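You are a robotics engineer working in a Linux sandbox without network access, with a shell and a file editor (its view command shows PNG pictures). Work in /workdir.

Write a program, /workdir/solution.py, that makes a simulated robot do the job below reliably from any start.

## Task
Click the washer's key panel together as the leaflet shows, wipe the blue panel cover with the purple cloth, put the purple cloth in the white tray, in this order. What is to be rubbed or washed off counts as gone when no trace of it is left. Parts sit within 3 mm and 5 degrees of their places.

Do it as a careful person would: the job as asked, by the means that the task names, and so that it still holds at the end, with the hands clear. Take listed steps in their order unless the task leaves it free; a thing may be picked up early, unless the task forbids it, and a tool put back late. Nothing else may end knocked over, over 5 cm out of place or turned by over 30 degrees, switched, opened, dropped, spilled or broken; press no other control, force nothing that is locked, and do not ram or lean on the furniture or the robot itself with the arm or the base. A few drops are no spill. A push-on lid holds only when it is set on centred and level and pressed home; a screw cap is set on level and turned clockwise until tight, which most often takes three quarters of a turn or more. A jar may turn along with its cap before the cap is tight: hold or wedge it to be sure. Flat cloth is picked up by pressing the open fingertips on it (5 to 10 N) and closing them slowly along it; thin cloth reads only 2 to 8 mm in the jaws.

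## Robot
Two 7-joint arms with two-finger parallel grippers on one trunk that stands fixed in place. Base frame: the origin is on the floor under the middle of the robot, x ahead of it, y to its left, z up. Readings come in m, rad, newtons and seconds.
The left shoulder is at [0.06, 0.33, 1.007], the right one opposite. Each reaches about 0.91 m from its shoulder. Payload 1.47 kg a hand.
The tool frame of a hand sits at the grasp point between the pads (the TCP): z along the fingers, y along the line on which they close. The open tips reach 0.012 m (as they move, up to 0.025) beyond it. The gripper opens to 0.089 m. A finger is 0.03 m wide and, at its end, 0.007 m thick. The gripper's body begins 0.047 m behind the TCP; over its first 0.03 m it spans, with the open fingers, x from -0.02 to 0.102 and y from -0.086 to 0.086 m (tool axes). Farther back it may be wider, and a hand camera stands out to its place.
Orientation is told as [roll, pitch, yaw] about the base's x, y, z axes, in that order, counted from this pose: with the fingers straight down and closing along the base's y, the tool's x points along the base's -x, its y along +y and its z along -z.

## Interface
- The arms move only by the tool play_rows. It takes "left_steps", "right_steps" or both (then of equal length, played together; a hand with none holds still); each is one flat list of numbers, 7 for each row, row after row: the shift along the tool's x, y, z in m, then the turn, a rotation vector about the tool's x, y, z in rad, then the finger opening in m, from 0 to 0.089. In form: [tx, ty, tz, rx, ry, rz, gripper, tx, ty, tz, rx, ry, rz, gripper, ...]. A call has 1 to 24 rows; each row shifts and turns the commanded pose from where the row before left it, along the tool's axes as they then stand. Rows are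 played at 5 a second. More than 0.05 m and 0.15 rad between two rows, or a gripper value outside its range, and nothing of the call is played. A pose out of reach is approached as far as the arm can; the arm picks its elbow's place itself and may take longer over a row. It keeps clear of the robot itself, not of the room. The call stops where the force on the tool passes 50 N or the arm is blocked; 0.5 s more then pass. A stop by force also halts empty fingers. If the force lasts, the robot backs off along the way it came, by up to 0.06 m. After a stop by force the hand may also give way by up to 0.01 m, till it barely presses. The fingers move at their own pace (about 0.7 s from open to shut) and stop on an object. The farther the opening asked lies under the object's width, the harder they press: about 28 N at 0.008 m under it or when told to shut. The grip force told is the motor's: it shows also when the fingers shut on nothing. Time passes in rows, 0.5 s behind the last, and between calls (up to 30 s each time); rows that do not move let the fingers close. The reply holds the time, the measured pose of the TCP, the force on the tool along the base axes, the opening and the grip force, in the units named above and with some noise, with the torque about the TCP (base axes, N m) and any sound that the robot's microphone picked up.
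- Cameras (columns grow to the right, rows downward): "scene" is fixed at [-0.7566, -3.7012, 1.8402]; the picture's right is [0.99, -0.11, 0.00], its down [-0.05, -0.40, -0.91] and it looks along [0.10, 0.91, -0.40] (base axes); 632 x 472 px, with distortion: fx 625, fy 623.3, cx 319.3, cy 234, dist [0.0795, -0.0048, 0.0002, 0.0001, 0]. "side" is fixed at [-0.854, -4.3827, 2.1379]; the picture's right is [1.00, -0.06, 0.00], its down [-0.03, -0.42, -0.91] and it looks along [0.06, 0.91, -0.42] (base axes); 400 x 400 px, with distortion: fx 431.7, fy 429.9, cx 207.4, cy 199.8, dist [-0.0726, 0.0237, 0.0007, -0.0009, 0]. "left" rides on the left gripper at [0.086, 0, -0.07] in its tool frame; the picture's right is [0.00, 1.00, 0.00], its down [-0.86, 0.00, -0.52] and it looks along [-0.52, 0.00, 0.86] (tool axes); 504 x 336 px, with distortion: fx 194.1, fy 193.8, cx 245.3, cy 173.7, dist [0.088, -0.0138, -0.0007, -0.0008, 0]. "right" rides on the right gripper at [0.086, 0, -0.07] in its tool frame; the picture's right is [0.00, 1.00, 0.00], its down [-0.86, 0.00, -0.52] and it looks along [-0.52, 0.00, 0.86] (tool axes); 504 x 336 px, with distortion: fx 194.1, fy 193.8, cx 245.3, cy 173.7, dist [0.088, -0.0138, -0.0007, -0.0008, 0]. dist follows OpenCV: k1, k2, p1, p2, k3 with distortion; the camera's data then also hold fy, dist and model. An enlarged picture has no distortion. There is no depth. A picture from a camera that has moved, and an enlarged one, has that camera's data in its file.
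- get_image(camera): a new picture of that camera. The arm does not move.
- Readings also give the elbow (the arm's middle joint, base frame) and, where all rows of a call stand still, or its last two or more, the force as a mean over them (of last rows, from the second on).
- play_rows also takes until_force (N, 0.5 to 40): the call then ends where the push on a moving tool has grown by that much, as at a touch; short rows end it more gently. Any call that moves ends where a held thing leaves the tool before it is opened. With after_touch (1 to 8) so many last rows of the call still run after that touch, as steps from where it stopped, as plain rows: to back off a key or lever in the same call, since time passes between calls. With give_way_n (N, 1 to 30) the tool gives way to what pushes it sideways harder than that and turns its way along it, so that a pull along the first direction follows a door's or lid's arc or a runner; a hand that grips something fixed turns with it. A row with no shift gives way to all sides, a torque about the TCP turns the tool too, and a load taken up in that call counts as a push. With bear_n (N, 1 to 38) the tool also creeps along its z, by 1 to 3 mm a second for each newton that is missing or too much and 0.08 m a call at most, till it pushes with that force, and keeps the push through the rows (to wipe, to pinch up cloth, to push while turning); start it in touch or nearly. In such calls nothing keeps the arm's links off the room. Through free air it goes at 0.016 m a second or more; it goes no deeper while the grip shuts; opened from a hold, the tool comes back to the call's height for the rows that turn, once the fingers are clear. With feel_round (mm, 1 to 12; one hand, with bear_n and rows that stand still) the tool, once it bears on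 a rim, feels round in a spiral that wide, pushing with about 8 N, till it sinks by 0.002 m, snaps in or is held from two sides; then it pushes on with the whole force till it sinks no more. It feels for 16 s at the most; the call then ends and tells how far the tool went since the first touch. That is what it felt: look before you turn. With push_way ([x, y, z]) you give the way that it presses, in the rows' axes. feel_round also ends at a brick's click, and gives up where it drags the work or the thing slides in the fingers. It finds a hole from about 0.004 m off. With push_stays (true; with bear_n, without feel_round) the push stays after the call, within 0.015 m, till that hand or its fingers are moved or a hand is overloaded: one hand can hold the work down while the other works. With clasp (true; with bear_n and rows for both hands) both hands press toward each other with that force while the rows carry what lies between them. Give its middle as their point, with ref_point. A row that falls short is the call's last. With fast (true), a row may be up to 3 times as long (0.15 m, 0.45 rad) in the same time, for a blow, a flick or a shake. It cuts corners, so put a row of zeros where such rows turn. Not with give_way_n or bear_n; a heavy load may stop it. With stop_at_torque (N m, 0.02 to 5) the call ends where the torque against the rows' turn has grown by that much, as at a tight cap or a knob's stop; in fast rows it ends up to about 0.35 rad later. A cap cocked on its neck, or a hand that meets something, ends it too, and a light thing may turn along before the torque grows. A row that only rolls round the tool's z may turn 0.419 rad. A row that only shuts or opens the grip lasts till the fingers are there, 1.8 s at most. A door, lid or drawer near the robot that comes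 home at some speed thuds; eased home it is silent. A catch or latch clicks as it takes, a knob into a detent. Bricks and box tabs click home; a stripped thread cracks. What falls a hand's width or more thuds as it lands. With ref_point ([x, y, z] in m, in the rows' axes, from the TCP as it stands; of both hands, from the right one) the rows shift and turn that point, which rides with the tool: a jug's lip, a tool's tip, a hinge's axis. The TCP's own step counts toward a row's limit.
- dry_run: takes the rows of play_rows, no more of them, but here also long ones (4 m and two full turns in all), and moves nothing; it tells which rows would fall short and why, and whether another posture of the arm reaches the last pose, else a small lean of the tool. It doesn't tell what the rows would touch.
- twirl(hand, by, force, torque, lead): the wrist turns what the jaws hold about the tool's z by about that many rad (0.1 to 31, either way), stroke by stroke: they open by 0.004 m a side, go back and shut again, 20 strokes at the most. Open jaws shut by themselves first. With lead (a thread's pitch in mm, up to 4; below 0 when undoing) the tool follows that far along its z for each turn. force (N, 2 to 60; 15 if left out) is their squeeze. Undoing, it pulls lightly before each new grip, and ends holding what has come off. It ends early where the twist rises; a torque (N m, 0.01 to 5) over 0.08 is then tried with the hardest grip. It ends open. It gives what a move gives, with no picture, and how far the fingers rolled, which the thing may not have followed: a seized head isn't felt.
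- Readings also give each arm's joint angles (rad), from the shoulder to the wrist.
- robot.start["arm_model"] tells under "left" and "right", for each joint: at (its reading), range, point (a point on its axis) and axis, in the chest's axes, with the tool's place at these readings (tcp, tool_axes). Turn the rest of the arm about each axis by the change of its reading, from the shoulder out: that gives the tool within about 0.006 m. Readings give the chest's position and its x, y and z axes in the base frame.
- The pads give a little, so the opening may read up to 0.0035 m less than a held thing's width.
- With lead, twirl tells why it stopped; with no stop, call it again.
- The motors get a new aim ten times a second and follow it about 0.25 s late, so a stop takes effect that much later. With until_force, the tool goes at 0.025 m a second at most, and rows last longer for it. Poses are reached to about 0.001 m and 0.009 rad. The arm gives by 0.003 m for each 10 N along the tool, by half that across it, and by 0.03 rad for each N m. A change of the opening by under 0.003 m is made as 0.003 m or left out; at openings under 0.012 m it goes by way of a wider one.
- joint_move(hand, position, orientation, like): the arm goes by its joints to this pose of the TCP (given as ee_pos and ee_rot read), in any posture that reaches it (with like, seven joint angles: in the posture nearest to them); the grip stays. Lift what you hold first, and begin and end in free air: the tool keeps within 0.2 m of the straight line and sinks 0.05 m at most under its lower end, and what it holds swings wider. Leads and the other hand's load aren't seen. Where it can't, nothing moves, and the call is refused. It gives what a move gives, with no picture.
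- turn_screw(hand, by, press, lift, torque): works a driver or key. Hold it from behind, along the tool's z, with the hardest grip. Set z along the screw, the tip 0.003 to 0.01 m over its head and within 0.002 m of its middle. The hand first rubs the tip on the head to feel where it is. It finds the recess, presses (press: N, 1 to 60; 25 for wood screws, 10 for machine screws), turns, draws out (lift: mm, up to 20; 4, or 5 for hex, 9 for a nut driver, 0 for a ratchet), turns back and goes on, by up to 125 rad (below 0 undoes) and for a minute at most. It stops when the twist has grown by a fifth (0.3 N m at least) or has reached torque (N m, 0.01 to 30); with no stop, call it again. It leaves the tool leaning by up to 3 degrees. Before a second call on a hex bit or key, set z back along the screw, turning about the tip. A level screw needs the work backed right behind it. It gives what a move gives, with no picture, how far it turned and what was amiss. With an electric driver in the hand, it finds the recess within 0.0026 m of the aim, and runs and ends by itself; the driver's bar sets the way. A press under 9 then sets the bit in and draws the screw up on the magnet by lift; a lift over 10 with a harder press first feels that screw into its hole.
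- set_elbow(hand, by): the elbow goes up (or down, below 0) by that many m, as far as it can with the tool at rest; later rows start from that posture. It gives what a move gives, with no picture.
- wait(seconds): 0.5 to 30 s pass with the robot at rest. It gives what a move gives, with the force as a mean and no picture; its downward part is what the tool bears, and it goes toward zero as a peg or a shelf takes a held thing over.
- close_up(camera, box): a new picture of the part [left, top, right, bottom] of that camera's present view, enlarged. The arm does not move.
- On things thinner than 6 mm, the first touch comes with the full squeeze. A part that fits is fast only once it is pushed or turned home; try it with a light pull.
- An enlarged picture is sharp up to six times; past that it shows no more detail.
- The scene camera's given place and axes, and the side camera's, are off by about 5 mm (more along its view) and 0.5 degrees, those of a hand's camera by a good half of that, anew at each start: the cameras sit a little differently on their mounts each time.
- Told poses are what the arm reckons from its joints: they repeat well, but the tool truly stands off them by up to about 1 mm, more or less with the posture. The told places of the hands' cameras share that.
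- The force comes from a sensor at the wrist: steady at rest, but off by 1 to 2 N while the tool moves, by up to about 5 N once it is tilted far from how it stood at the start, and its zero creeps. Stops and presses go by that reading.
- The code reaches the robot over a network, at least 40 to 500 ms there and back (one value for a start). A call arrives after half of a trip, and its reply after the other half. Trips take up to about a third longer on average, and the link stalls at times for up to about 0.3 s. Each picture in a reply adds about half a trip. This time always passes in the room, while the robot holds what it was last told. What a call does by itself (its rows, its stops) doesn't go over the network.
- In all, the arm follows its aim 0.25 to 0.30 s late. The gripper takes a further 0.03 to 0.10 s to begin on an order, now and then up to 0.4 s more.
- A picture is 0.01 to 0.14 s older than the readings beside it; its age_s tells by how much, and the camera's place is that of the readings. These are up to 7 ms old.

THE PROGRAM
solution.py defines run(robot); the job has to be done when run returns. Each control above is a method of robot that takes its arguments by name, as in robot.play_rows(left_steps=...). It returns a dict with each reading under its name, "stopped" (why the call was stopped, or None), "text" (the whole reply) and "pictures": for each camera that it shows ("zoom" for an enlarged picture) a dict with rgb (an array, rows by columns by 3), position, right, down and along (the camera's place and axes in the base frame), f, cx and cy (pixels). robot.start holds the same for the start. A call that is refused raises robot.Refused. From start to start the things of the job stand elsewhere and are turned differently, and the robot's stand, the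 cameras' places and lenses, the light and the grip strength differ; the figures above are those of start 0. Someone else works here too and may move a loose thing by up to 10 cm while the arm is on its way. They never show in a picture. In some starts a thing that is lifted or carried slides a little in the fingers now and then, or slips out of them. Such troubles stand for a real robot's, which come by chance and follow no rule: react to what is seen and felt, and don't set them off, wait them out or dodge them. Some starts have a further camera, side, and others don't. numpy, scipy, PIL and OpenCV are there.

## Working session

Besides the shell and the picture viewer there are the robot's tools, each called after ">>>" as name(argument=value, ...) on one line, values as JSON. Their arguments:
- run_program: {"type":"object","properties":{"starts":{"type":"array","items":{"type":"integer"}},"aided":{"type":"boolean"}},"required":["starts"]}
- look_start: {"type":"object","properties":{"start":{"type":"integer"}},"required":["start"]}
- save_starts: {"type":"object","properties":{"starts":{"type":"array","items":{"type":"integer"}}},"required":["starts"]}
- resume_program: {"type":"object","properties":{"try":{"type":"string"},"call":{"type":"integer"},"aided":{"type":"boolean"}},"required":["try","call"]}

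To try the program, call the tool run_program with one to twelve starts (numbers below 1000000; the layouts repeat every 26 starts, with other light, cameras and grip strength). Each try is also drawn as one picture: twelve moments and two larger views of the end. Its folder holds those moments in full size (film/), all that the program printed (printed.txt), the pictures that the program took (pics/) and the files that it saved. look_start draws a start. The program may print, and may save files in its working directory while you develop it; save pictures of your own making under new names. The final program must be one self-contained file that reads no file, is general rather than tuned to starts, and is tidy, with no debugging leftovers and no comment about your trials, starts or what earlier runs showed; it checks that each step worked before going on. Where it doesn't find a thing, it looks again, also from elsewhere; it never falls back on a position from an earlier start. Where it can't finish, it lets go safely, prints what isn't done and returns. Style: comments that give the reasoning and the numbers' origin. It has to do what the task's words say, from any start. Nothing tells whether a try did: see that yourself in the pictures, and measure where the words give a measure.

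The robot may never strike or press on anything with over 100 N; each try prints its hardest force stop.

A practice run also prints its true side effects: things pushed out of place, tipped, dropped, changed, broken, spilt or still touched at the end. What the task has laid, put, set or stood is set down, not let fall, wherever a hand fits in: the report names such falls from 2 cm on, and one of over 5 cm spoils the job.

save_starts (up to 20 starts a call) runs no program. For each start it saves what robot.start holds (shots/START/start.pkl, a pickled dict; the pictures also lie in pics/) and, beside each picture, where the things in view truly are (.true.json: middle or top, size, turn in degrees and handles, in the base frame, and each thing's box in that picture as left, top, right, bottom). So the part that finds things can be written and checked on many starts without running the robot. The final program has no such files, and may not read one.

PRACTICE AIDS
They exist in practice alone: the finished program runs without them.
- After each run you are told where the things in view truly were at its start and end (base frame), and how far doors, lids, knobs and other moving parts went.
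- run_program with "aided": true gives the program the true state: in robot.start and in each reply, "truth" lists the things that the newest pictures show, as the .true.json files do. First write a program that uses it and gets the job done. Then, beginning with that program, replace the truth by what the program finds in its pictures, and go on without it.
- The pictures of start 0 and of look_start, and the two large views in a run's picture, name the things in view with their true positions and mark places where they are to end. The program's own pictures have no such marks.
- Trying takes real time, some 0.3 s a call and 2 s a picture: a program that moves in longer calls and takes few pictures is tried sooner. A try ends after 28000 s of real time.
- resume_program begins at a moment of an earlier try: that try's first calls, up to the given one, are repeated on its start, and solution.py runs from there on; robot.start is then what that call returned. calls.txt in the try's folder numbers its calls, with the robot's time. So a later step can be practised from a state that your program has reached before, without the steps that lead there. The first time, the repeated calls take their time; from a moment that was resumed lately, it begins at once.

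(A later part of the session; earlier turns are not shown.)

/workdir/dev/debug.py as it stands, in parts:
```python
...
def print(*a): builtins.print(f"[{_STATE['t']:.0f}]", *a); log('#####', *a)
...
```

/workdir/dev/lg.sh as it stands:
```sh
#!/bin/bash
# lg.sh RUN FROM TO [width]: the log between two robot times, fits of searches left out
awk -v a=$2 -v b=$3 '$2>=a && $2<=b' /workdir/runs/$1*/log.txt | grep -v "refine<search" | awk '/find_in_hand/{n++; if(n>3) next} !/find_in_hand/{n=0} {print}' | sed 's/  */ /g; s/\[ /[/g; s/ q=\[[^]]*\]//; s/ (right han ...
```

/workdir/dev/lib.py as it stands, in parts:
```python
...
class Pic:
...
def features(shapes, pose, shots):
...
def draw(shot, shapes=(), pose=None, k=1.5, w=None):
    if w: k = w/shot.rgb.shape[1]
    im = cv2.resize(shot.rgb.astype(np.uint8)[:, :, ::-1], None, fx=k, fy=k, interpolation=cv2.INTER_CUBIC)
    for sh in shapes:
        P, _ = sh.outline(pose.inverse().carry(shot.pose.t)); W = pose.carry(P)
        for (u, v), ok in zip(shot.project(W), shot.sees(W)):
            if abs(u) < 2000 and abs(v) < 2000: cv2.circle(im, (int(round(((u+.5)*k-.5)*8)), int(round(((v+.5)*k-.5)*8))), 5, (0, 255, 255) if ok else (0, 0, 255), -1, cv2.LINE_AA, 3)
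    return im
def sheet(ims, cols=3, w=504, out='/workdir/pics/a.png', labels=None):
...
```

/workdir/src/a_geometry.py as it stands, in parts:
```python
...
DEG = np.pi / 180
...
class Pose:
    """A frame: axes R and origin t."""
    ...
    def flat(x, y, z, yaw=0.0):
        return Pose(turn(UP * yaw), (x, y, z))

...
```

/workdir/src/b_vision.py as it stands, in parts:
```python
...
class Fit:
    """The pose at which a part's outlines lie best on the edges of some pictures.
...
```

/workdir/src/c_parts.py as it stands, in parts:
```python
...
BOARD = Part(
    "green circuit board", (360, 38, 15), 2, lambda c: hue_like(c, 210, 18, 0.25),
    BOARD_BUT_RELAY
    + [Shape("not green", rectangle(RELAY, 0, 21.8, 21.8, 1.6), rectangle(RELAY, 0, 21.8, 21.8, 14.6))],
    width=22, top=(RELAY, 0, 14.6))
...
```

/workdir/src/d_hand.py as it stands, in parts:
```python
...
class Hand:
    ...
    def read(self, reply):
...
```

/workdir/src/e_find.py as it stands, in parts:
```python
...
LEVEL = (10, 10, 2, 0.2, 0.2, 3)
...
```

```bash
cd /workdir && grep -E "^ *(32[5-9]|33[0-9]|340|35[3-9]|36[0-4]) " runs/034_start54/log.txt | grep -v "fit \|PIC" | sed 's/  */ /g; s/ d=\[[^]]*\]//; s/ F=\[[^]]*\]//' | cut -c1-420; dev/lg.sh 034_start54 0 130 200 | grep -E "PIC|####|MOUNT|refine<find|calibrate" | cut -c1-170 | head -60
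```

```text
 325 583.6 R travel<round n=6 p=[552.4 -19.2 936.9] a=[ 0. 30.9 0. ] gap=88.8 q=[ 0.3 0.2 0.4 2.1 -0.7 0.6 1.2] e=-0.28
 327 588.6 R travel<move_cap n=19 p=[596. -32.3 831.5] a=[91.1 60. 0.4] gap=32.4 q=[ 0.1 1.2 0. 1. -2. -1.2 1. ] e=-0.30
 328 590.1 R take<move_cap n=4 p=[595.6 -32.7 787.9] a=[91.6 60. -0.2] gap=32.4 q=[ 0.1 1.3 0. 1. -2. -1.2 1. ] e=-0.30
 329 592.1 R touch<take n=6 p=[596.2 -32.5 765.5] a=[91.7 60.1 -0.2] gap=32.4 q=[ 0.1 1.4 0. 0.9 -2. -1.2 1. ] e=-0.30
 330 593.2 R take<move_cap n=2 p=[596.2 -32.5 765.5] a=[91.6 60.1 -0.2] gap=32.4 q=[ 0.1 1.4 0. 0.9 -2. -1.2 1. ] e=-0.30
 331 595.1 R jaws<take n=4 p=[596.2 -32.3 765.6] a=[91.7 60.4 -0.2] gap=19.6 q=[ 0.1 1.4 0. 0.9 -2. -1.2 1. ] e=-0.30
 332 597.8 R carry<move_cap n=22 p=[595. 0.2 824.4] a=[91.1 30.2 -0.4] gap=19.6 q=[ 0.4 1.3 -0.4 0.5 -2.2 -1.3 1.7] e=-0.23 right hand out of reach, approached as far as the arm can: row 10 (row 10: the arm is stretched; short by 0.008 m and 0.122 rad)
 332 597.8 ##### the right arm cannot reach that far
 333 600.3 R withdraw<insist n=9 p=[596.8 -32.7 844.2] a=[91.2 60.4 0.3] gap=19.6 q=[ 0.3 1.2 -0.3 1.1 -1.7 -1.4 1. ] e=-0.27
 334 602.2 R withdraw<insist n=6 p=[596.3 -32.7 785.9] a=[91.5 60.3 -0.1] gap=19.6 q=[ 0.3 1.3 -0.3 1. -1.6 -1.3 0.9] e=-0.27
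 335 604.7 R touch<withdraw n=9 p=[596.3 -33.2 765.9] a=[91.5 60.3 -0.1] gap=19.6 q=[ 0.2 1.4 -0.3 0.9 -1.6 -1.3 0.9] e=-0.27 stopped in row 9 
 336 606.4 R jaws<release n=4 p=[596.3 -33.2 765.9] a=[91.5 60.3 -0.1] gap=30.0 q=[ 0.2 1.4 -0.3 0.9 -1.6 -1.3 0.9] e=-0.27
 337 609.1 R withdraw<insist n=10 p=[596.7 -32.8 831.3] a=[91.5 60.3 -0.1] gap=30.0 q=[ 0.3 1.2 -0.3 1.1 -1.7 -1.4 1. ] e=-0.27
 338 613.0 R travel<caps_in_holes n=19 p=[707.7 -37.7 871.6] a=[10.7 34.7 -0.2] gap=88.8 q=[ 0.8 1.3 -1.4 0.7 -1.8 -1.1 3. ] e=-0.17 right hand out of reach, approached as far as the arm can: row 15 (row 15: joint 7 at its end (1 is at the shoulder); short by 0.007 m and 0.087 rad)
 338 613.0 ##### the right arm cannot reach that far
 339 614.0 R park<travel n=4 p=[706.1 -38.2 890.8] a=[10.8 34.6 -0.3] gap=88.8 q=[ 0.7 1.4 -1.6 0.6 -1.6 -1.2 3.1] e=-0.18 right hand out of reach, approached as far as the arm can: row 1 (row 1: joint 7 at its end (1 is at the shoulder); short by 0.01 m and 0.0 rad)
 339 614.0 ##### the right arm cannot reach that far
 340 615.6 R park<travel n=4 p=[705.5 -38.8 901.5] a=[11.2 34.9 -0.1] gap=88.8 q=[ 0.7 1.4 -1.6 0.6 -1.6 -1.2 3.1] e=-0.17
 353 636.8 R travel<round n=6 p=[553.2 -19.5 937.4] a=[-0.1 31. -0.2] gap=88.8 q=[ 0.8 0.2 -0.2 2.1 -0.6 0.5 1.1] e=-0.27
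 355 641.8 R travel<move_cap n=19 p=[597.4 -31.4 831.5] a=[92.1 60.1 -0.1] gap=32.4 q=[-0.8 1.7 1.4 1.8 -0.8 0.7 -1.1] e=-0.51
 356 643.3 R take<move_cap n=4 p=[596.3 -32.3 787.4] a=[92.1 60.1 -0.1] gap=32.4 q=[-0.8 1.7 1.4 1.8 -0.9 0.7 -1.1] e=-0.51
 357 645.3 R touch<take n=6 p=[596.4 -32.5 765.3] a=[92.1 60.2 -0.2] gap=32.4 q=[-0.8 1.8 1.4 1.8 -0.9 0.7 -1.1] e=-0.51
 358 646.4 R take<move_cap n=2 p=[596.4 -32.5 765.3] a=[92. 60.2 -0.1] gap=32.4 q=[-0.8 1.8 1.4 1.8 -0.9 0.7 -1.1] e=-0.51
 359 648.3 R jaws<take n=4 p=[596.6 -32. 765.6] a=[91.6 60.1 0. ] gap=20.0 q=[-0.8 1.8 1.3 1.8 -0.9 0.7 -1.1] e=-0.51
 360 653.4 R carry<move_cap n=22 p=[595.1 54.4 780.2] a=[ 90.1 -17.7 0.1] gap=20.0 q=[ 0.4 1.3 0.9 0.8 -1. 1.6 -0.6] e=-0.19
 361 655.7 R touch<set_down n=11 p=[595.2 54.3 768.7] a=[ 90.1 -17.7 0.1] gap=20.0 q=[ 0.4 1.3 0.9 0.8 -1. 1.6 -0.6] e=-0.19 stopped in row 8 
 362 657.4 R jaws<release n=4 p=[595.2 54.3 768.7] a=[ 90.1 -17.7 0.1] gap=32.0 q=[ 0.4 1.3 0.9 0.8 -1. 1.6 -0.6] e=-0.19
 363 659.5 R travel<measure_cap n=7 p=[594.8 54.2 831.7] a=[ 90.1 -17.7 0.1] gap=32.0 q=[ 0.4 1.2 0.9 0.8 -1. 1.7 -0.6] e=-0.18
 364 664.2 R travel<measure_cap n=20 p=[569.4 41.4 839.4] a=[-0.2 23.7 0.2] gap=88.8 q=[-0. 0.7 0.8 1.8 -1.1 0.8 1.4] e=-0.29
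 5 10.2 PIC 1 left survey<calibrate []
 6 38.3 L travel<calibrate n=13 p=[556.8 -1.9 851.3] a=[-79.8 31.1 0.1] d=[0.5 0.2 -0.3] gap=88.8 F=[-0.1 0.4 -0.1] e=0.37
 8 38.3 PIC 2 left calibrate<insist [(332, 504)]
 8 38.3 fit cover calibrate<insist [570.3 23.5 741.5] [-0.1 0.3 -95.3] moved [-2.7 1.8 -0.3] [-0.1 0.3 0. ] share 0.85 weak 0.58 n 1134
 9 42.0 L travel<calibrate n=12 p=[576.6 -46.3 856.4] a=[-40.2 0.9 0.1] d=[-0.2 0.1 -0.3] gap=88.8 F=[-0.2 0.2 -0.1] e=0.23
 11 42.0 PIC 3 left calibrate<insist [(332, 504)]
 11 42.0 fit cover calibrate<insist [569.8 22.2 742.3] [-0.4 0.2 -95.3] moved [1.4 -0.4 0.8] [-0.3 -0.1 -0.1] share 0.80 weak 0.54 n 1050
 12 45.5 L travel<calibrate n=11 p=[544.9 -37.4 857. ] a=[-0.2 21.1 -0.3] d=[0.7 0.2 0.2] gap=88.8 F=[0.2 0.6 -0.1] e=0.23
 14 45.5 PIC 4 left calibrate<insist [(332, 504)]
 14 45.5 fit cover calibrate<insist [568.7 21.3 742. ] [-0.4 0.2 -95.4] moved [1. -1. -0.4] [-0.1 -0. -0. ] share 0.84 weak 0.68 n 1140
 15 49.1 L travel<calibrate n=11 p=[575. -28.3 856.7] a=[39.9 1.2 -0.1] d=[-0.1 0.2 -0.6] gap=88.8 F=[-0.1 0.4 -0.4] e=0.22
 17 49.1 PIC 5 left calibrate<insist [(332, 504)]
 17 49.1 fit cover calibrate<insist [569.6 20.4 742.3] [-0. 0.1 -95.3] moved [0.8 1. 0.4] [0.4 -0.1 0. ] share 0.78 weak 0.61 n 1011
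 18 52.9 L travel<calibrate n=12 p=[559.6 -67.6 854.6] a=[79.9 26.1 0.4] d=[0.5 0.1 -0.2] gap=88.8 F=[-0.1 0.1 -0.2] e=0.12
 20 52.9 PIC 6 left calibrate<insist [(332, 504)]
 20 52.9 fit cover calibrate<insist [569.8 19. 741.9] [0.3 0.1 -95.3] moved [1.4 0.3 -0.4] [0.3 0.1 0.1] share 0.77 weak 0.52 n 1032
 20 52.9 MOUNT [0.1 -1.8 1.6] [0.2 0. -0.2] cover [570.4 21.1 739.9] [-0.1 0.2 -95.1] miss 0.53 5
 24 60.8 PIC 7 right survey<calibrate []
 25 65.8 R travel<calibrate n=14 p=[552.8 -71.2 851.5] a=[-79.9 31.2 0.1] d=[-0.3 -0.1 0.6] gap=88.8 F=[-0.5 -0.1 0. ] e=-0.24
 27 65.8 PIC 8 right calibrate<insist [(332, 504)]
 27 65.8 fit cover calibrate<insist [570.9 19.6 740.6] [-0.1 0.1 -95.6] moved [2.2 -1. -0.6] [-0.1 0.1 -0.1] share 0.94 weak 0.84 n 1190
 28 69.5 R travel<calibrate n=12 p=[570.4 -119.5 856.4] a=[-40.1 0.7 0.1] d=[0.1 0.4 0.5] gap=88.8 F=[0.4 -0.1 0. ] e=-0.34
 30 69.5 PIC 9 right calibrate<insist [(332, 504)]
 30 69.5 fit cover calibrate<insist [570.4 21. 739.7] [-0.2 -0.2 -95.5] moved [-1.4 -0.6 -0.9] [-0.1 -0.2 0.1] share 0.93 weak 0.85 n 1009
 31 73.1 R travel<calibrate n=11 p=[537.8 -108.3 855.3] a=[-0.2 21. 0.1] d=[-0.1 0.1 0.5] gap=88.8 F=[0.2 0.6 0.4] e=-0.34
 33 73.1 PIC 10 right calibrate<insist [(332, 504)]
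 33 73.1 fit cover calibrate<insist [570.1 21.3 740.1] [-0.4 -0. -95.6] moved [-0.3 -0.3 0.4] [-0.2 0.1 -0.1] share 0.95 weak 0.81 n 1264
 34 76.7 R travel<calibrate n=11 p=[570.3 -98.1 855.2] a=[40. 1. 0.1] d=[0.7 -0. -0.4] gap=88.8 F=[-0.3 0. 0.3] e=-0.37
 36 76.7 PIC 11 right calibrate<insist [(332, 504)]
 36 76.7 fit cover calibrate<insist [568.8 21.7 739.8] [-0. 0. -95.6] moved [-0.3 -1.4 -0.4] [0.4 0. 0. ] share 0.97 weak 0.91 n 1266
 37 80.5 R travel<calibrate n=12 p=[550.2 -144.6 849.9] a=[80.3 31.1 -0.2] d=[0.5 -0.3 0.4] gap=88.8 F=[0.6 1.1 0.4] e=-0.52
 39 80.5 PIC 12 right calibrate<insist [(332, 504)]
 39 80.5 fit cover calibrate<insist [568.4 21.6 740.4] [-0.3 0.2 -95.6] moved [0.1 -0.3 0.7] [-0.3 0.2 0. ] share 0.97 weak 0.89 n 1231
 39 80.5 MOUNT [1.2 1. -1.1] [-0. 0. -0.3] cover [568.7 20.4 741.5] [-0.2 0.1 -95.3] miss 0.7 5
 43 88.1 PIC 13 left survey<leads []
 47 116.2 PIC 14 left find<measure_shell [(332, 504), (332, 504)]
 51 118.6 PIC 15 left find<measure_shell [(332, 504), (332, 504)]
 51 118.6 fit shell refine<find [761.3 50.9 751.1] [0. -0.1 -90. ] moved [0.5 -0.2 -0.1] [0. -0.1 -0.1] share 0.90 weak 0.72 n 2378
 51 118.6 fit shell refine<find [761.3 50.9 751.1] [0. -0.1 -90. ] moved [0. 0. 0.] [0. -0.1 0. ] share 0.90 weak 0.72 n 2378
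 53 122.0 PIC 16 left survey<leads []
 55 125.9 PIC 17 left find<fit_board []
 57 127.8 PIC 18 left find<fit_board []
 57 127.8 fit board refine<find [659.7 2.9 739.4] [0.3 0. -87.5] moved [-0.4 -0.5 0.2] [0.3 0. -0. ] share 0.89 weak 0.14 n 1615
 57 127.8 fit board refine<find [659.7 2.9 739.4] [0. 0. -87.5] moved [-0. -0. -0.6] [0. 0. -0.] share 0.89 weak 0.10 n 1641
```

```bash
cd /workdir && dev/lg.sh 034_start55 150 320 200 | cut -c1-190 | head -100
```

```text
 102 155.6 L travel<measure_header n=17 p=[762. 206.8 862.1] a=[-89.8 20. -0.4] d=[-0.5 -0.6 -1.3] gap=88.8 F=[-0.1 0.6 -0.2] e=0.33
 104 155.6 PIC 29 left measure_header<fit_display [(332, 504)]
 104 155.6 fit board measure_header<fit_display [762.3 47.5 759.6] [-0.1 0. -90. ] moved [0.5 -0.3 -0.4] [-0.1 0. -0. ] share 0.86 weak 0.75 n 579
 105 158.1 L travel<find n=8 p=[619.9 64.4 835.5] a=[-90.1 20. 0. ] d=[-0.1 0. -0.6] gap=88.8 F=[-0.1 0.3 -0.1] e=0.31
 107 158.1 PIC 30 left find<see_display [(332, 504)]
 108 159.8 L travel<find n=5 p=[670.1 64.2 835.4] a=[-90.2 20. 0. ] d=[0.1 -0.2 -0.7] gap=88.8 F=[-0.2 0.6 -0.1] e=0.30
 110 159.8 PIC 31 left find<see_display [(332, 504)]
 110 159.8 fit display refine<find [670.9 38.5 740.3] [-0.1 -0.2 -90.6] moved [1.5 0.9 -0.3] [-0.1 -0.2 -0.5] share 0.85 weak 0.75 n 1464
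 110 159.8 fit display refine<find [671. 38.5 740.3] [-0. -0.1 -90.6] moved [0. -0. 0.6] [-0. -0.1 0. ] share 0.85 weak 0.75 n 1468
 111 161.8 L take<pick_up n=4 p=[671.1 38.1 800. ] a=[-90.4 20.1 -0.3] d=[0.2 0.2 0.3] gap=44.8 F=[-0.1 0.3 -0.1] e=0.29
 112 163.6 L touch<take n=6 p=[671.3 38. 775.3] a=[-90.4 20.1 -0.3] d=[0.3 -0. -0.6] gap=44.8 F=[-0.1 0.4 0.1] e=0.29
 113 164.5 L take<pick_up n=2 p=[671.3 38. 775.6] a=[-90.4 20.1 -0.3] d=[0.3 -0. -0.3] gap=44.8 F=[0. 0.5 0. ] e=0.29
 114 166.1 L jaws<take n=4 p=[671.3 38. 775.6] a=[-90.4 20.1 -0.3] d=[0.3 -0. -0.3] gap=28.1 F=[0.2 0.5 0. ] e=0.29
 115 170.1 L carry<fit_display n=17 p=[762.4 151.8 813.3] a=[-90. 20.1 -0.3] d=[-0.2 -0.2 -0.5] gap=28.1 F=[-0.1 0.6 -0.3] e=0.31
 117 170.1 PIC 32 left lower_into_seat<fit_display [(332, 504)]
 117 170.1 fit other find_in_hand<lower_into_seat [763.7 152.2 777.8] [0.3 -0.1 -90.2] moved [0.1 1.6 -0.2] [0.3 -0.1 -0. ] share 0.97 weak 0.91 n 582
 118 172.1 L nudge<lower_into_seat n=6 p=[761.2 152. 813.6] a=[-89.6 19.9 -0.4] d=[0.1 -0.1 -0.5] gap=28.1 F=[-0.2 0.4 -0.2] e=0.31
 120 172.1 PIC 33 left lower_into_seat<fit_display [(332, 504)]
 120 172.1 fit other find_in_hand<lower_into_seat [762. 152. 779.1] [-0.1 -0.7 -89.8] moved [0.5 -0.4 1. ] [-0.3 -0.8 0. ] share 0.97 weak 0.92 n 582
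 121 174.8 L touch<lower_into_seat n=11 p=[761.3 152.3 799.4] a=[-89.6 19.9 -0.4] d=[0. 0. 0.] gap=28.1 F=[-0.1 0.2 0.2] e=0.31 stopped in row 9 
 122 180.0 L wiggle<lower_into_seat n=23 p=[759.5 153.3 799.4] a=[-89.5 20.2 -0.3] d=[1.2 0.8 2.9] gap=28.1 F=[1.4 1.1 2.9] e=0.32
 123 181.3 L wiggle<lower_into_seat n=4 p=[759.6 153.3 799.5] a=[-89.4 20.1 -0.6] d=[0.1 0. 0.1] gap=28.1 F=[-0.4 0.6 0.3] e=0.31
 124 182.6 L touch<lower_into_seat n=5 p=[760.3 153.4 799.4] a=[-89.4 20.1 -0.6] d=[0. 0. 0.] gap=28.1 F=[-0.3 0.6 0.6] e=0.31 stopped in row 3 
 125 184.6 L rise<lower_into_seat n=7 p=[759.4 153.5 812.8] a=[-89.4 20.1 -0.6] d=[-0.9 0.1 -0.3] gap=28.1 F=[-0.1 0.5 -0.7] e=0.31
 127 184.6 PIC 34 left lower_into_seat<fit_display [(332, 504)]
 127 184.6 fit other find_in_hand<lower_into_seat [759.7 153.3 778.1] [-0.2 -1. -89.7] moved [0.1 -0.4 -0.1] [0.1 -0.1 -0. ] share 0.97 weak 0.89 n 581
 128 186.6 L nudge<lower_into_seat n=6 p=[760.7 152.1 813.3] a=[-90.1 19.1 0.1] d=[-1.1 -0. 0.1] gap=28.1 F=[0. 0.5 -0.4] e=0.31
 130 186.6 PIC 35 left lower_into_seat<fit_display [(332, 504)]
 130 186.6 fit other find_in_hand<lower_into_seat [761.9 152.3 778.3] [0.5 0.1 -90.2] moved [0.2 0.5 -0.4] [-0. 0.1 -0. ] share 0.97 weak 0.92 n 580
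 131 189.0 L touch<lower_into_seat n=11 p=[761.9 151.8 802.9] a=[-90.2 19.1 0.1] d=[0. 0. 0.] gap=28.1 F=[-0.2 0.6 0.6] e=0.31 stopped in row 8 
 132 194.2 L wiggle<lower_into_seat n=23 p=[758.9 151.8 800. ] a=[-90.1 19.1 -0.2] d=[-0. -0.2 0. ] gap=28.1 F=[0.3 1. -0.2] e=0.31
 133 195.8 L wiggle<lower_into_seat n=4 p=[758.9 151.8 800. ] a=[-90.1 19.1 -0.2] d=[0. 0. 0.] gap=28.1 F=[0.5 1. -0.4] e=0.31
 134 196.9 L touch<lower_into_seat n=5 p=[759.2 151.4 799.9] a=[-90.1 19.2 -0.3] d=[0. 0. 0.] gap=28.1 F=[-0.1 1. 0.3] e=0.31 stopped in row 3 
 135 198.9 L rise<lower_into_seat n=7 p=[758.2 151.3 812.9] a=[-90.1 19.1 -0.3] d=[-1. -0.1 -0.7] gap=28.1 F=[-0.1 0.6 -0.7] e=0.31
 137 198.9 PIC 36 left lower_into_seat<fit_display [(332, 504)]
 137 198.9 fit other find_in_hand<lower_into_seat [759.2 151.7 778. ] [0. 0.1 -90.2] moved [-0.2 0.1 0.1] [-0.1 -0.1 0.1] share 0.97 weak 0.92 n 583
 138 201.0 L nudge<lower_into_seat n=6 p=[761. 152.4 814.1] a=[-89.6 19.2 -0.2] d=[-0.2 0.2 0.6] gap=28.1 F=[0. 0.7 -0.5] e=0.31
 140 201.0 PIC 37 left lower_into_seat<fit_display [(332, 504)]
 140 201.0 fit other find_in_hand<lower_into_seat [761.7 152.7 779.2] [-0. -0.5 -89.7] moved [0. -0.3 0.1] [-0.1 -0.4 0. ] share 0.94 weak 0.85 n 565
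 141 203.0 L nudge<lower_into_seat n=6 p=[761.5 151.8 813.2] a=[-90. 18.7 -0.3] d=[0. -0.1 -0.2] gap=28.1 F=[-0.1 0.6 -0.6] e=0.31
 143 203.0 PIC 38 left lower_into_seat<fit_display [(332, 504)]
 143 203.0 fit other find_in_hand<lower_into_seat [762.6 152.5 778.6] [0.1 0.4 -90.1] moved [-0.1 0.4 0.3] [0.1 0.4 -0. ] share 0.97 weak 0.89 n 579
 144 205.3 L touch<lower_into_seat n=11 p=[761.3 151.8 803.2] a=[-90. 18.7 -0.3] d=[0. 0. 0.] gap=28.1 F=[0.2 0.3 0.1] e=0.31 stopped in row 7 
 145 210.5 L wiggle<lower_into_seat n=23 p=[759. 152.5 799.9] a=[-90. 19. -0.2] d=[0.7 0.5 -0.4] gap=28.1 F=[0. 0.8 -0.4] e=0.31
 146 211.9 L wiggle<lower_into_seat n=4 p=[759. 152.5 799.9] a=[-90. 19. -0.2] d=[0. 0. 0.] gap=28.1 F=[0.1 0.7 -0.5] e=0.31
 147 213.2 L touch<lower_into_seat n=5 p=[759.4 152.4 799.7] a=[-90. 19. -0.2] d=[0. 0. 0.] gap=28.1 F=[0.5 0.5 0.6] e=0.31 stopped in row 3 
 148 215.1 L rise<lower_into_seat n=7 p=[759.2 152.5 812.6] a=[-90. 19. -0.2] d=[-0.2 0.1 -0.5] gap=28.1 F=[0.2 0.6 -0.6] e=0.31
 148 215.1 ##### the black display does not go into its seat
 149 218.3 L withdraw<insist n=13 p=[672. 37.9 832.7] a=[-90. 20.1 -0.3] d=[0.7 -0.1 -0.2] gap=28.1 F=[0.3 0.3 -0.6] e=0.29
 150 219.9 L withdraw<insist n=5 p=[671.5 37.8 796.4] a=[-90.5 20.5 -0.4] d=[0.2 -0.2 0.8] gap=28.1 F=[-0.1 0.2 -0.6] e=0.29
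 151 222.2 L touch<withdraw n=9 p=[672. 38. 776.4] a=[-90.4 20.4 -0.4] d=[0. 0. 0.] gap=28.1 F=[-0.1 0.6 0.2] e=0.29 stopped in row 9 
 152 223.8 L jaws<release n=4 p=[672. 38. 776.4] a=[-90.4 20.4 -0.4] d=[0. 0. 0.] gap=38.0 F=[-0.2 0.5 -0.2] e=0.29
 153 226.2 L withdraw<insist n=9 p=[671. 37.8 829.8] a=[-90.4 20.4 -0.4] d=[-1. -0.2 0.1] gap=38.0 F=[0.1 0.5 -0.4] e=0.29
 154 228.4 L travel<measure_header n=8 p=[760.9 207.7 862.7] a=[-90. 20. -0.2] d=[-1.3 0.8 -0.3] gap=88.4 F=[0.1 0.2 -0.5] e=0.34
 156 228.4 PIC 39 left measure_header<fit_display [(332, 504)]
 156 228.4 fit board measure_header<fit_display [760.5 48.4 760.1] [-0. -0. -89.9] moved [-0.9 -1.8 0.5] [-0. -0. 0.] share 0.91 weak 0.73 n 596
 157 230.4 L travel<find n=5 p=[711.9 176.3 856.6] a=[-89.9 20. -0.1] d=[-0.3 -0.6 -0.4] gap=88.4 F=[0.2 0.5 -0.2] e=0.34
 159 230.4 PIC 40 left find<see_display [(332, 504)]
 160 232.2 L travel<find n=5 p=[762.1 176.6 857.1] a=[-89.9 20. -0.1] d=[-0.1 -0.3 0.1] gap=88.4 F=[0.1 0.7 -0.4] e=0.32
 162 232.2 PIC 41 left find<see_display [(332, 504)]
 162 232.2 fit display refine<find [761.4 154. 769.4] [-11.5 -8.5 -87.7] moved [-1.5 -0.8 7.9] [-11.5 -8.5 2.3] share 0.19 weak 0.00 n 327
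 163 260.4 L travel<find n=8 p=[624.4 60.9 832.9] a=[-90.4 19.9 0.4] d=[-0.5 -0.2 -0.7] gap=88.4 F=[0. 0.6 -0.2] e=0.31
 165 260.4 PIC 42 left find<see_display [(332, 504)]
 166 262.2 L travel<find n=5 p=[674.7 61.5 832.7] a=[-90.7 19.9 0.1] d=[-0.2 0.4 -0.9] gap=88.4 F=[0.1 0.6 -0.3] e=0.30
 168 262.2 PIC 43 left find<see_display [(332, 504)]
 168 262.2 fit display refine<find [672.2 38. 739.4] [-34.6 -0.1 -90.6] moved [-1.2 -2.8 0.1] [-9.9 0.4 0.2] share 0.38 weak 0.01 n 670
 169 265.4 L take<pick_up n=4 p=[672.7 36.4 800.5] a=[-90.5 20. -0.2] d=[0. -0.8 0.6] gap=44.8 F=[0.1 0.7 -0.4] e=0.29
 170 267.2 L touch<take n=6 p=[672.5 37.1 775.4] a=[-90.5 20. -0.2] d=[-0.2 0.3 -0.8] gap=44.8 F=[-0.1 0.8 -0.4] e=0.29
 171 268.2 L take<pick_up n=2 p=[672.6 37.1 775.9] a=[-90.5 20. -0.2] d=[-0.1 0.3 -0.3] gap=44.8 F=[-0.2 0.7 -0.3] e=0.29
 172 270.0 L jaws<take n=4 p=[672.6 36.9 776.1] a=[-90.5 20. -0.1] d=[-0.1 0.1 -0.1] gap=28.1 F=[0.1 0.7 -0.1] e=0.29
 173 273.9 L carry<fit_display n=17 p=[760.6 153.2 814.4] a=[-89.9 20. -0.2] d=[0.3 0.6 -0.1] gap=28.1 F=[0.2 0.6 -0.7] e=0.32
 175 273.9 PIC 44 left lower_into_seat<fit_display [(332, 504)]
 175 273.9 fit other find_in_hand<lower_into_seat [761.6 153.8 779.2] [0.3 -0.9 -90.1] moved [0.2 0.9 0.2] [0.2 -0.9 -0.1] share 0.96 weak 0.89 n 574
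 176 276.1 L nudge<lower_into_seat n=6 p=[759.3 152. 814.1] a=[-89.8 18.9 -0.3] d=[-0.2 -0.3 -0.2] gap=28.1 F=[0.4 0.5 -0.7] e=0.31
 178 276.1 PIC 45 left lower_into_seat<fit_display [(332, 504)]
 178 276.1 fit other find_in_hand<lower_into_seat [760.2 153.3 779.5] [0.2 0.2 -90. ] moved [-0.1 -0. 0.6] [-0. 0. 0.1] share 0.99 weak 0.97 n 593
 179 278.8 L touch<lower_into_seat n=11 p=[759.8 152. 800.5] a=[-89.8 19. -0.3] d=[0. 0. 0.] gap=28.1 F=[0.3 0.4 -0.1] e=0.31 stopped in row 9 
 180 283.9 L wiggle<lower_into_seat n=23 p=[758.6 152.9 799.7] a=[-90. 19.1 0.1] d=[1.8 0.7 2.1] gap=28.1 F=[3.5 0.7 2.5] e=0.32
 181 285.3 L wiggle<lower_into_seat n=4 p=[758.7 152.9 799.6] a=[-90. 19.2 0. ] d=[0.1 0. -0.1] gap=28.1 F=[0.8 0.1 2.1] e=0.32
 182 286.5 L touch<lower_into_seat n=4 p=[758.7 152.9 799.7] a=[-90. 19.2 0. ] d=[0. 0. 0.] gap=28.1 F=[0.9 0.1 0.8] e=0.32 stopped in row 3 
 183 287.9 L jaws<release n=4 p=[758.9 153.1 800.2] a=[-90. 19.2 0. ] d=[0.2 0.2 0.5] gap=28.1 F=[2.3 0.8 1.1] e=0.32
 184 289.9 L rise<fit_display n=7 p=[758.7 152.9 805.8] a=[-89.9 19.2 -0.1] d=[0. 0. -0.4] gap=28.1 F=[0.2 0.2 -0.9] e=0.32
 185 291.5 L jaws<fit_display n=4 p=[758.7 152.9 805.9] a=[-89.9 19.2 -0.1] d=[0. 0. -0.1] gap=45.2 F=[0.1 0.3 -0.7] e=0.32
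 186 293.1 L travel<find n=5 p=[758.3 153.2 829.6] a=[-89.9 19.2 -0.1] d=[-0.4 0.3 -0.1] gap=45.2 F=[0.1 0.5 -0.7] e=0.31
 187 294.6 L travel<find n=5 p=[709.6 177.8 857.3] a=[-89.9 19.9 0.2] d=[-0.7 0. -0.2] gap=88.8 F=[0.1 0.6 -0.7] e=0.35
 189 294.6 PIC 46 left find<see_display [(332, 504)]
 190 296.4 L travel<find n=5 p=[760.2 177.2 857.6] a=[-89.9 20. 0.2] d=[-0.1 -0.6 0.1] gap=88.8 F=[0.3 0.7 -0.5] e=0.33
 192 296.4 PIC 47 left find<see_display [(332, 504)]
 192 296.4 fit display refine<find [759.9 154.3 764.5] [0.2 -0.1 -89.9] moved [-0.9 -0.5 2.5] [0.2 -0.1 0.1] share 0.85 weak 0.72 n 1475
 192 296.4 fit display refine<find [759.8 154.3 764.5] [0.1 -0. -89.8] moved [0. 0. 0.] [0.1 -0. 0. ] share 0.85 weak 0.68 n 1472
 193 298.8 L travel<feel_for n=6 p=[760.7 146.9 813. ] a=[-89.9 20. -0.1] d=[0.3 -0.7 0. ] gap=0.0 F=[0.5 0.7 -0.2] e=0.31
 194 299.6 L feel_for<press_home n=1 p=[760.7 146.9 813. ] a=[-89.9 20. -0.1] d=[0.2 -0.4 0. ] gap=0.0 F=[0.5 0.7 -0.4] e=0.31
 195 302.3 L touch<feel_for n=22 p=[760.9 147.3 804.3] a=[-89.9 20. -0.1] d=[0. 0. 0.] gap=0.0 F=[0.2 0.5 0.5] e=0.31 stopped in row 11
 196 303.5 L feel_for<press_home n=3 p=[760.8 147.3 804.3] a=[-90. 20. -0.1] d=[-0.1 0. 0. ] gap=0.0 F=[0.3 0.4 0.7] e=0.31
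 197 305.2 L bear<press_home n=6 p=[760.3 147.3 804.3] a=[-90.1 20. 0.4] d=[1.8 -0.4 6.8] gap=0.0 F=[0.8 0.6 7.1] e=0.31
 198 307.0 L bear<press_home n=6 p=[760.1 147.4 804.1] a=[-90.2 20.1 0.9] d=[3.5 -0.7 12.8] gap=0.0 F=[1.5 0.3 13. ] e=0.32
 199 308.6 L bear<press_home n=5 p=[760.1 147.4 804. ] a=[-90.2 20.2 1.1] d=[4.3 -0.9 16.9] gap=0.0 F=[0.7 0.4 17.4] e=0.32
 200 310.2 L bear<press_home n=5 p=[760.2 147.3 803.1] a=[-90.3 20.2 1.3] d=[5.7 -1.1 20. ] gap=0.0 F=[0.1 0.9 20.5] e=0.32 heard: snap
 201 312.8 L bear<press_home n=10 p=[761. 147. 803.1] a=[-89.9 20. -0.1] d=[0.3 0.1 0.7] gap=0.0 F=[0.1 0.6 2.1] e=0.31
 202 314.2 L rise<press_home n=4 p=[760.3 146.7 817.6] a=[-89.9 20. -0.1] d=[-0.4 -0.2 0.2] gap=0.0 F=[0.3 0.6 -0.5] e=0.31
```

```bash
cd /workdir && dev/lg.sh 034_start52 575 710 200 | cut -c1-170 | grep -v "bear<wipe\|L wipe<insist n=2[0-9]" ; cat > dev/t21.py <<'E'
exec(open('/workdir/dev/lib.py').read())
A, B = Pic('034_start54', 17), Pic('034_start54', 18); shots = B.shots + A.shots
pose = Pose.flat(0.6597, 0.0029, 0.7394, -87.5*DEG)
f = Fit(BOARD.shapes, pose, shots, LEVEL, (3,1.5,.8)); print(f.share, f.weakest, features(BOARD.shapes, f.pose, shots))
sheet([draw(s, BOARD.shapes, f.pose, 2) for s in shots], 1, 1000)
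E
python dev/t21.py
```

```text
 378 575.2 R travel<caps_in_holes n=6 p=[723.5 -39.4 876.3] a=[0. 31.1 -0.2] d=[0.2 -0.2 0.4] gap=88.8 F=[-0.7 -0.4 -0.1] e=-0.27
 380 575.2 PIC 70 right caps_in_holes<check_caps [(332, 504)]
 380 575.2 fit other measure_cover<caps_in_holes [760.5 51.2 767. ] [-0.1 0. -90.1] moved [-0.3 -0.1 0.8] [-0.1 0. -0.1] share 0.98 weak 0.98 n 583
 380 575.2 ##### Done: the check of the caps
 381 577.2 R park<travel n=4 p=[723.8 -38.9 902. ] a=[-0.1 31. 0.1] d=[0.4 0.4 0.4] gap=88.8 F=[-0.7 -0.7 0. ] e=-0.27
 383 582.7 L travel<survey n=10 p=[582.8 80.3 955.7] a=[0.1 30.6 0.1] d=[-0.3 0.3 0.2] gap=88.8 F=[0.2 0. -0.4] e=0.30
 384 582.7 PIC 71 left survey<leads []
 385 585.8 L travel<find_cloth n=10 p=[597.7 373.6 917.4] a=[-0. 26.1 -0.2] d=[0.4 0.3 -0.7] gap=88.8 F=[0. 0. -0.2] e=0.34
 386 585.8 PIC 72 left find_cloth<take_cloth []
 387 591.9 L travel<take_cloth n=20 p=[622.4 378. 820.2] a=[-90.2 -0.1 -0.2] d=[0.3 -0.4 -0.4] gap=59.6 F=[-0.1 0. -0.1] e=0.36
 388 596.8 L touch<pinch n=25 p=[623.5 377.9 765.7] a=[-90.2 -0.1 -0.2] d=[0. 0. 0.] gap=59.6 F=[-0.6 0.2 2.2] e=0.36 stopped in row 21
 389 598.6 L pinch<take_cloth n=6 p=[623.5 378.2 764.6] a=[-90.2 -0.1 0. ] d=[0. 0.3 -1.1] gap=60.5 F=[-0.6 -0.2 6.9] e=0.36
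 390 609.1 L pinch<take_cloth n=23 p=[624.3 378.4 769.2] a=[-90.4 -0. 0.1] d=[0.8 0.5 3.5] gap=7.6 F=[0.9 -0.1 5.9] e=0.36
 391 611.2 L rise<pinch n=7 p=[622.8 378.4 789.4] a=[-90. 0.1 0. ] d=[0.2 0.1 0.2] gap=7.1 F=[0.1 0. -0.1] e=0.36
 392 613.7 L rise<pinch n=9 p=[622.5 377.7 904.2] a=[-90. 0.1 0.1] d=[-0.2 -0.6 -0.1] gap=7.1 F=[0.4 0.2 -0.2] e=0.35
 394 621.7 L touch<wipe n=15 p=[762.3 153.7 818.6] a=[-65.2 25. 0.1] d=[0. 0. 0.] gap=7.1 F=[-0.3 0.5 2.3] e=0.32 stopped in row 11
 395 622.8 L wipe<insist n=2 p=[762.4 153.7 818.7] a=[-65.2 25. 0.1] d=[0.1 0. 0.1] gap=7.1 F=[0. 0.2 2.1] e=0.32
 408 667.2 L rise<wipe n=8 p=[751.3 152.7 910.5] a=[-65.1 24.8 -0.3] d=[0.2 -0.6 2.4] gap=7.1 F=[0. 0.1 0. ] e=0.32
 409 669.3 L travel<smudges n=7 p=[675.9 183.7 890.8] a=[-89.9 25.9 -0.3] d=[0.1 -0.5 1.2] gap=7.1 F=[0.1 0.3 0.1] e=0.36
 411 669.3 PIC 73 left smudges<wipe [(332, 504)]
 411 669.3 fit other smudges<wipe [760.7 50.4 764.8] [-0.1 -0.1 -90. ] moved [0.7 0.2 -2.2] [-0.1 -0.1 0.2] share 0.91 weak 0.91 n 362
 412 671.7 L travel<smudges n=6 p=[760.6 273.6 890.4] a=[-90. 26. -0.] d=[-0.4 -0.4 0.8] gap=7.1 F=[0.2 0. 0. ] e=0.37
 414 671.7 PIC 74 left smudges<wipe [(332, 504)]
 414 671.7 fit other smudges<wipe [761.4 49.8 765.8] [-0. -0.1 -89.9] moved [1.4 0.9 -1.2] [-0. -0.1 0.3] share 0.72 weak 0.14 n 271
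 415 674.3 L travel<smudges n=7 p=[640.7 184.5 889.8] a=[-90.1 26.1 0.1] d=[-0.1 0.2 0.2] gap=6.9 F=[0.1 0.2 0.1] e=0.35
 417 674.3 PIC 75 left smudges<wipe [(332, 504)]
 417 674.3 fit other smudges<wipe [760.3 50. 765.4] [-0.1 -0. -90. ] moved [1.2 -0.2 -1.7] [-0.1 -0. 0.2] share 0.97 weak 0.96 n 443
 417 674.3 ##### Done: the cover wiped
 418 678.5 L travel<survey n=15 p=[583. 80.2 955.9] a=[-0.2 31.2 0.1] d=[-0.1 0.2 0.4] gap=7.1 F=[-0.1 0.2 -0.2] e=0.29
 419 678.5 PIC 76 left survey<leads []
 420 682.4 L travel<find n=10 p=[742.7 297. 934.9] a=[-0.2 30.9 0.2] d=[-0.3 -0.3 -0.6] gap=7.1 F=[0.2 0.1 -0.3] e=0.33
 421 682.4 PIC 77 left find<stow_cloth []
 422 684.2 L travel<find n=5 p=[792.5 297.8 935.4] a=[-0.2 30.9 0.2] d=[-0.5 0.5 -0.1] gap=7.1 F=[0. 0.4 -0.1] e=0.33
 423 684.2 PIC 78 left find<stow_cloth []
 423 684.2 fit tray refine<find [859.7 369.2 743. ] [1.6 2.6 1.4] moved [9.7 1.8 3.2] [1.6 2.6 1.3] share 0.60 weak 0.50 n 423
 423 684.2 fit tray refine<find [859.8 369.8 739.4] [-0. 0.2 0.2] moved [-1.2 1.4 -0.4] [-0. 0.2 -1.2] share 0.42 weak 0.14 n 299
 424 689.5 L stow_cloth<insist n=21 p=[856.5 328.5 806.6] a=[0.3 30.1 -0.2] d=[0.2 -0.6 -0.4] gap=7.1 F=[0.2 0.2 0. ] e=0.34
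 425 693.2 L touch<stow_cloth n=20 p=[856.7 328.1 783.2] a=[0.3 30.1 -0.2] d=[0. 0. 0.] gap=7.1 F=[-0.1 0.1 1.5] e=0.34 stopped in row 15
 426 694.9 L jaws<release n=4 p=[856.6 328.7 782.6] a=[0.3 30.1 -0.2] d=[-0.1 0.6 -0.6] gap=45.3 F=[-0.1 0. 0.5] e=0.34
 427 697.4 L rise<stow_cloth n=9 p=[856.8 329.1 862.5] a=[0.3 30.1 -0.2] d=[0.1 1. -0.7] gap=45.3 F=[0. 0.4 -0.1] e=0.34
 428 699.1 L travel<find_cloth n=5 p=[822.4 369.5 907.8] a=[-0.2 30.8 -0.2] d=[-0.2 0.3 -0.9] gap=88.8 F=[-0.2 0.1 -0.2] e=0.36
 429 699.1 PIC 79 left find_cloth<stow_cloth []
 429 699.1 fit tray stow_cloth<insist [859.7 374.7 739.4] [0. -0.2 0.1] moved [0.2 5.5 -3.7] [0. -0.2 -1.3] share 0.79 weak 0.76 n 297
 430 701.5 ##### Done: the cloth in the tray
0.894393032117583 0.1 {-1: (38, 1.0, -0.16), 0: (713, 1.0, 0.1), 1: (20, 0.1, -0.87), 3: (196, 0.51, -0.55), 6: (44, 0.89, 0.25), 9: (44, 0.68, 0.26), 12: (96, 1.0, -0.15), 15: (96, 0.97, -0.13), 18: (96, 0.88, -0.1), 21: (96, 0.76, -0.13), 24: (96, 0.92, -0.06), 27: (76, 0.84, -0.01), 30: (226, 0.98, -0.02)}
```

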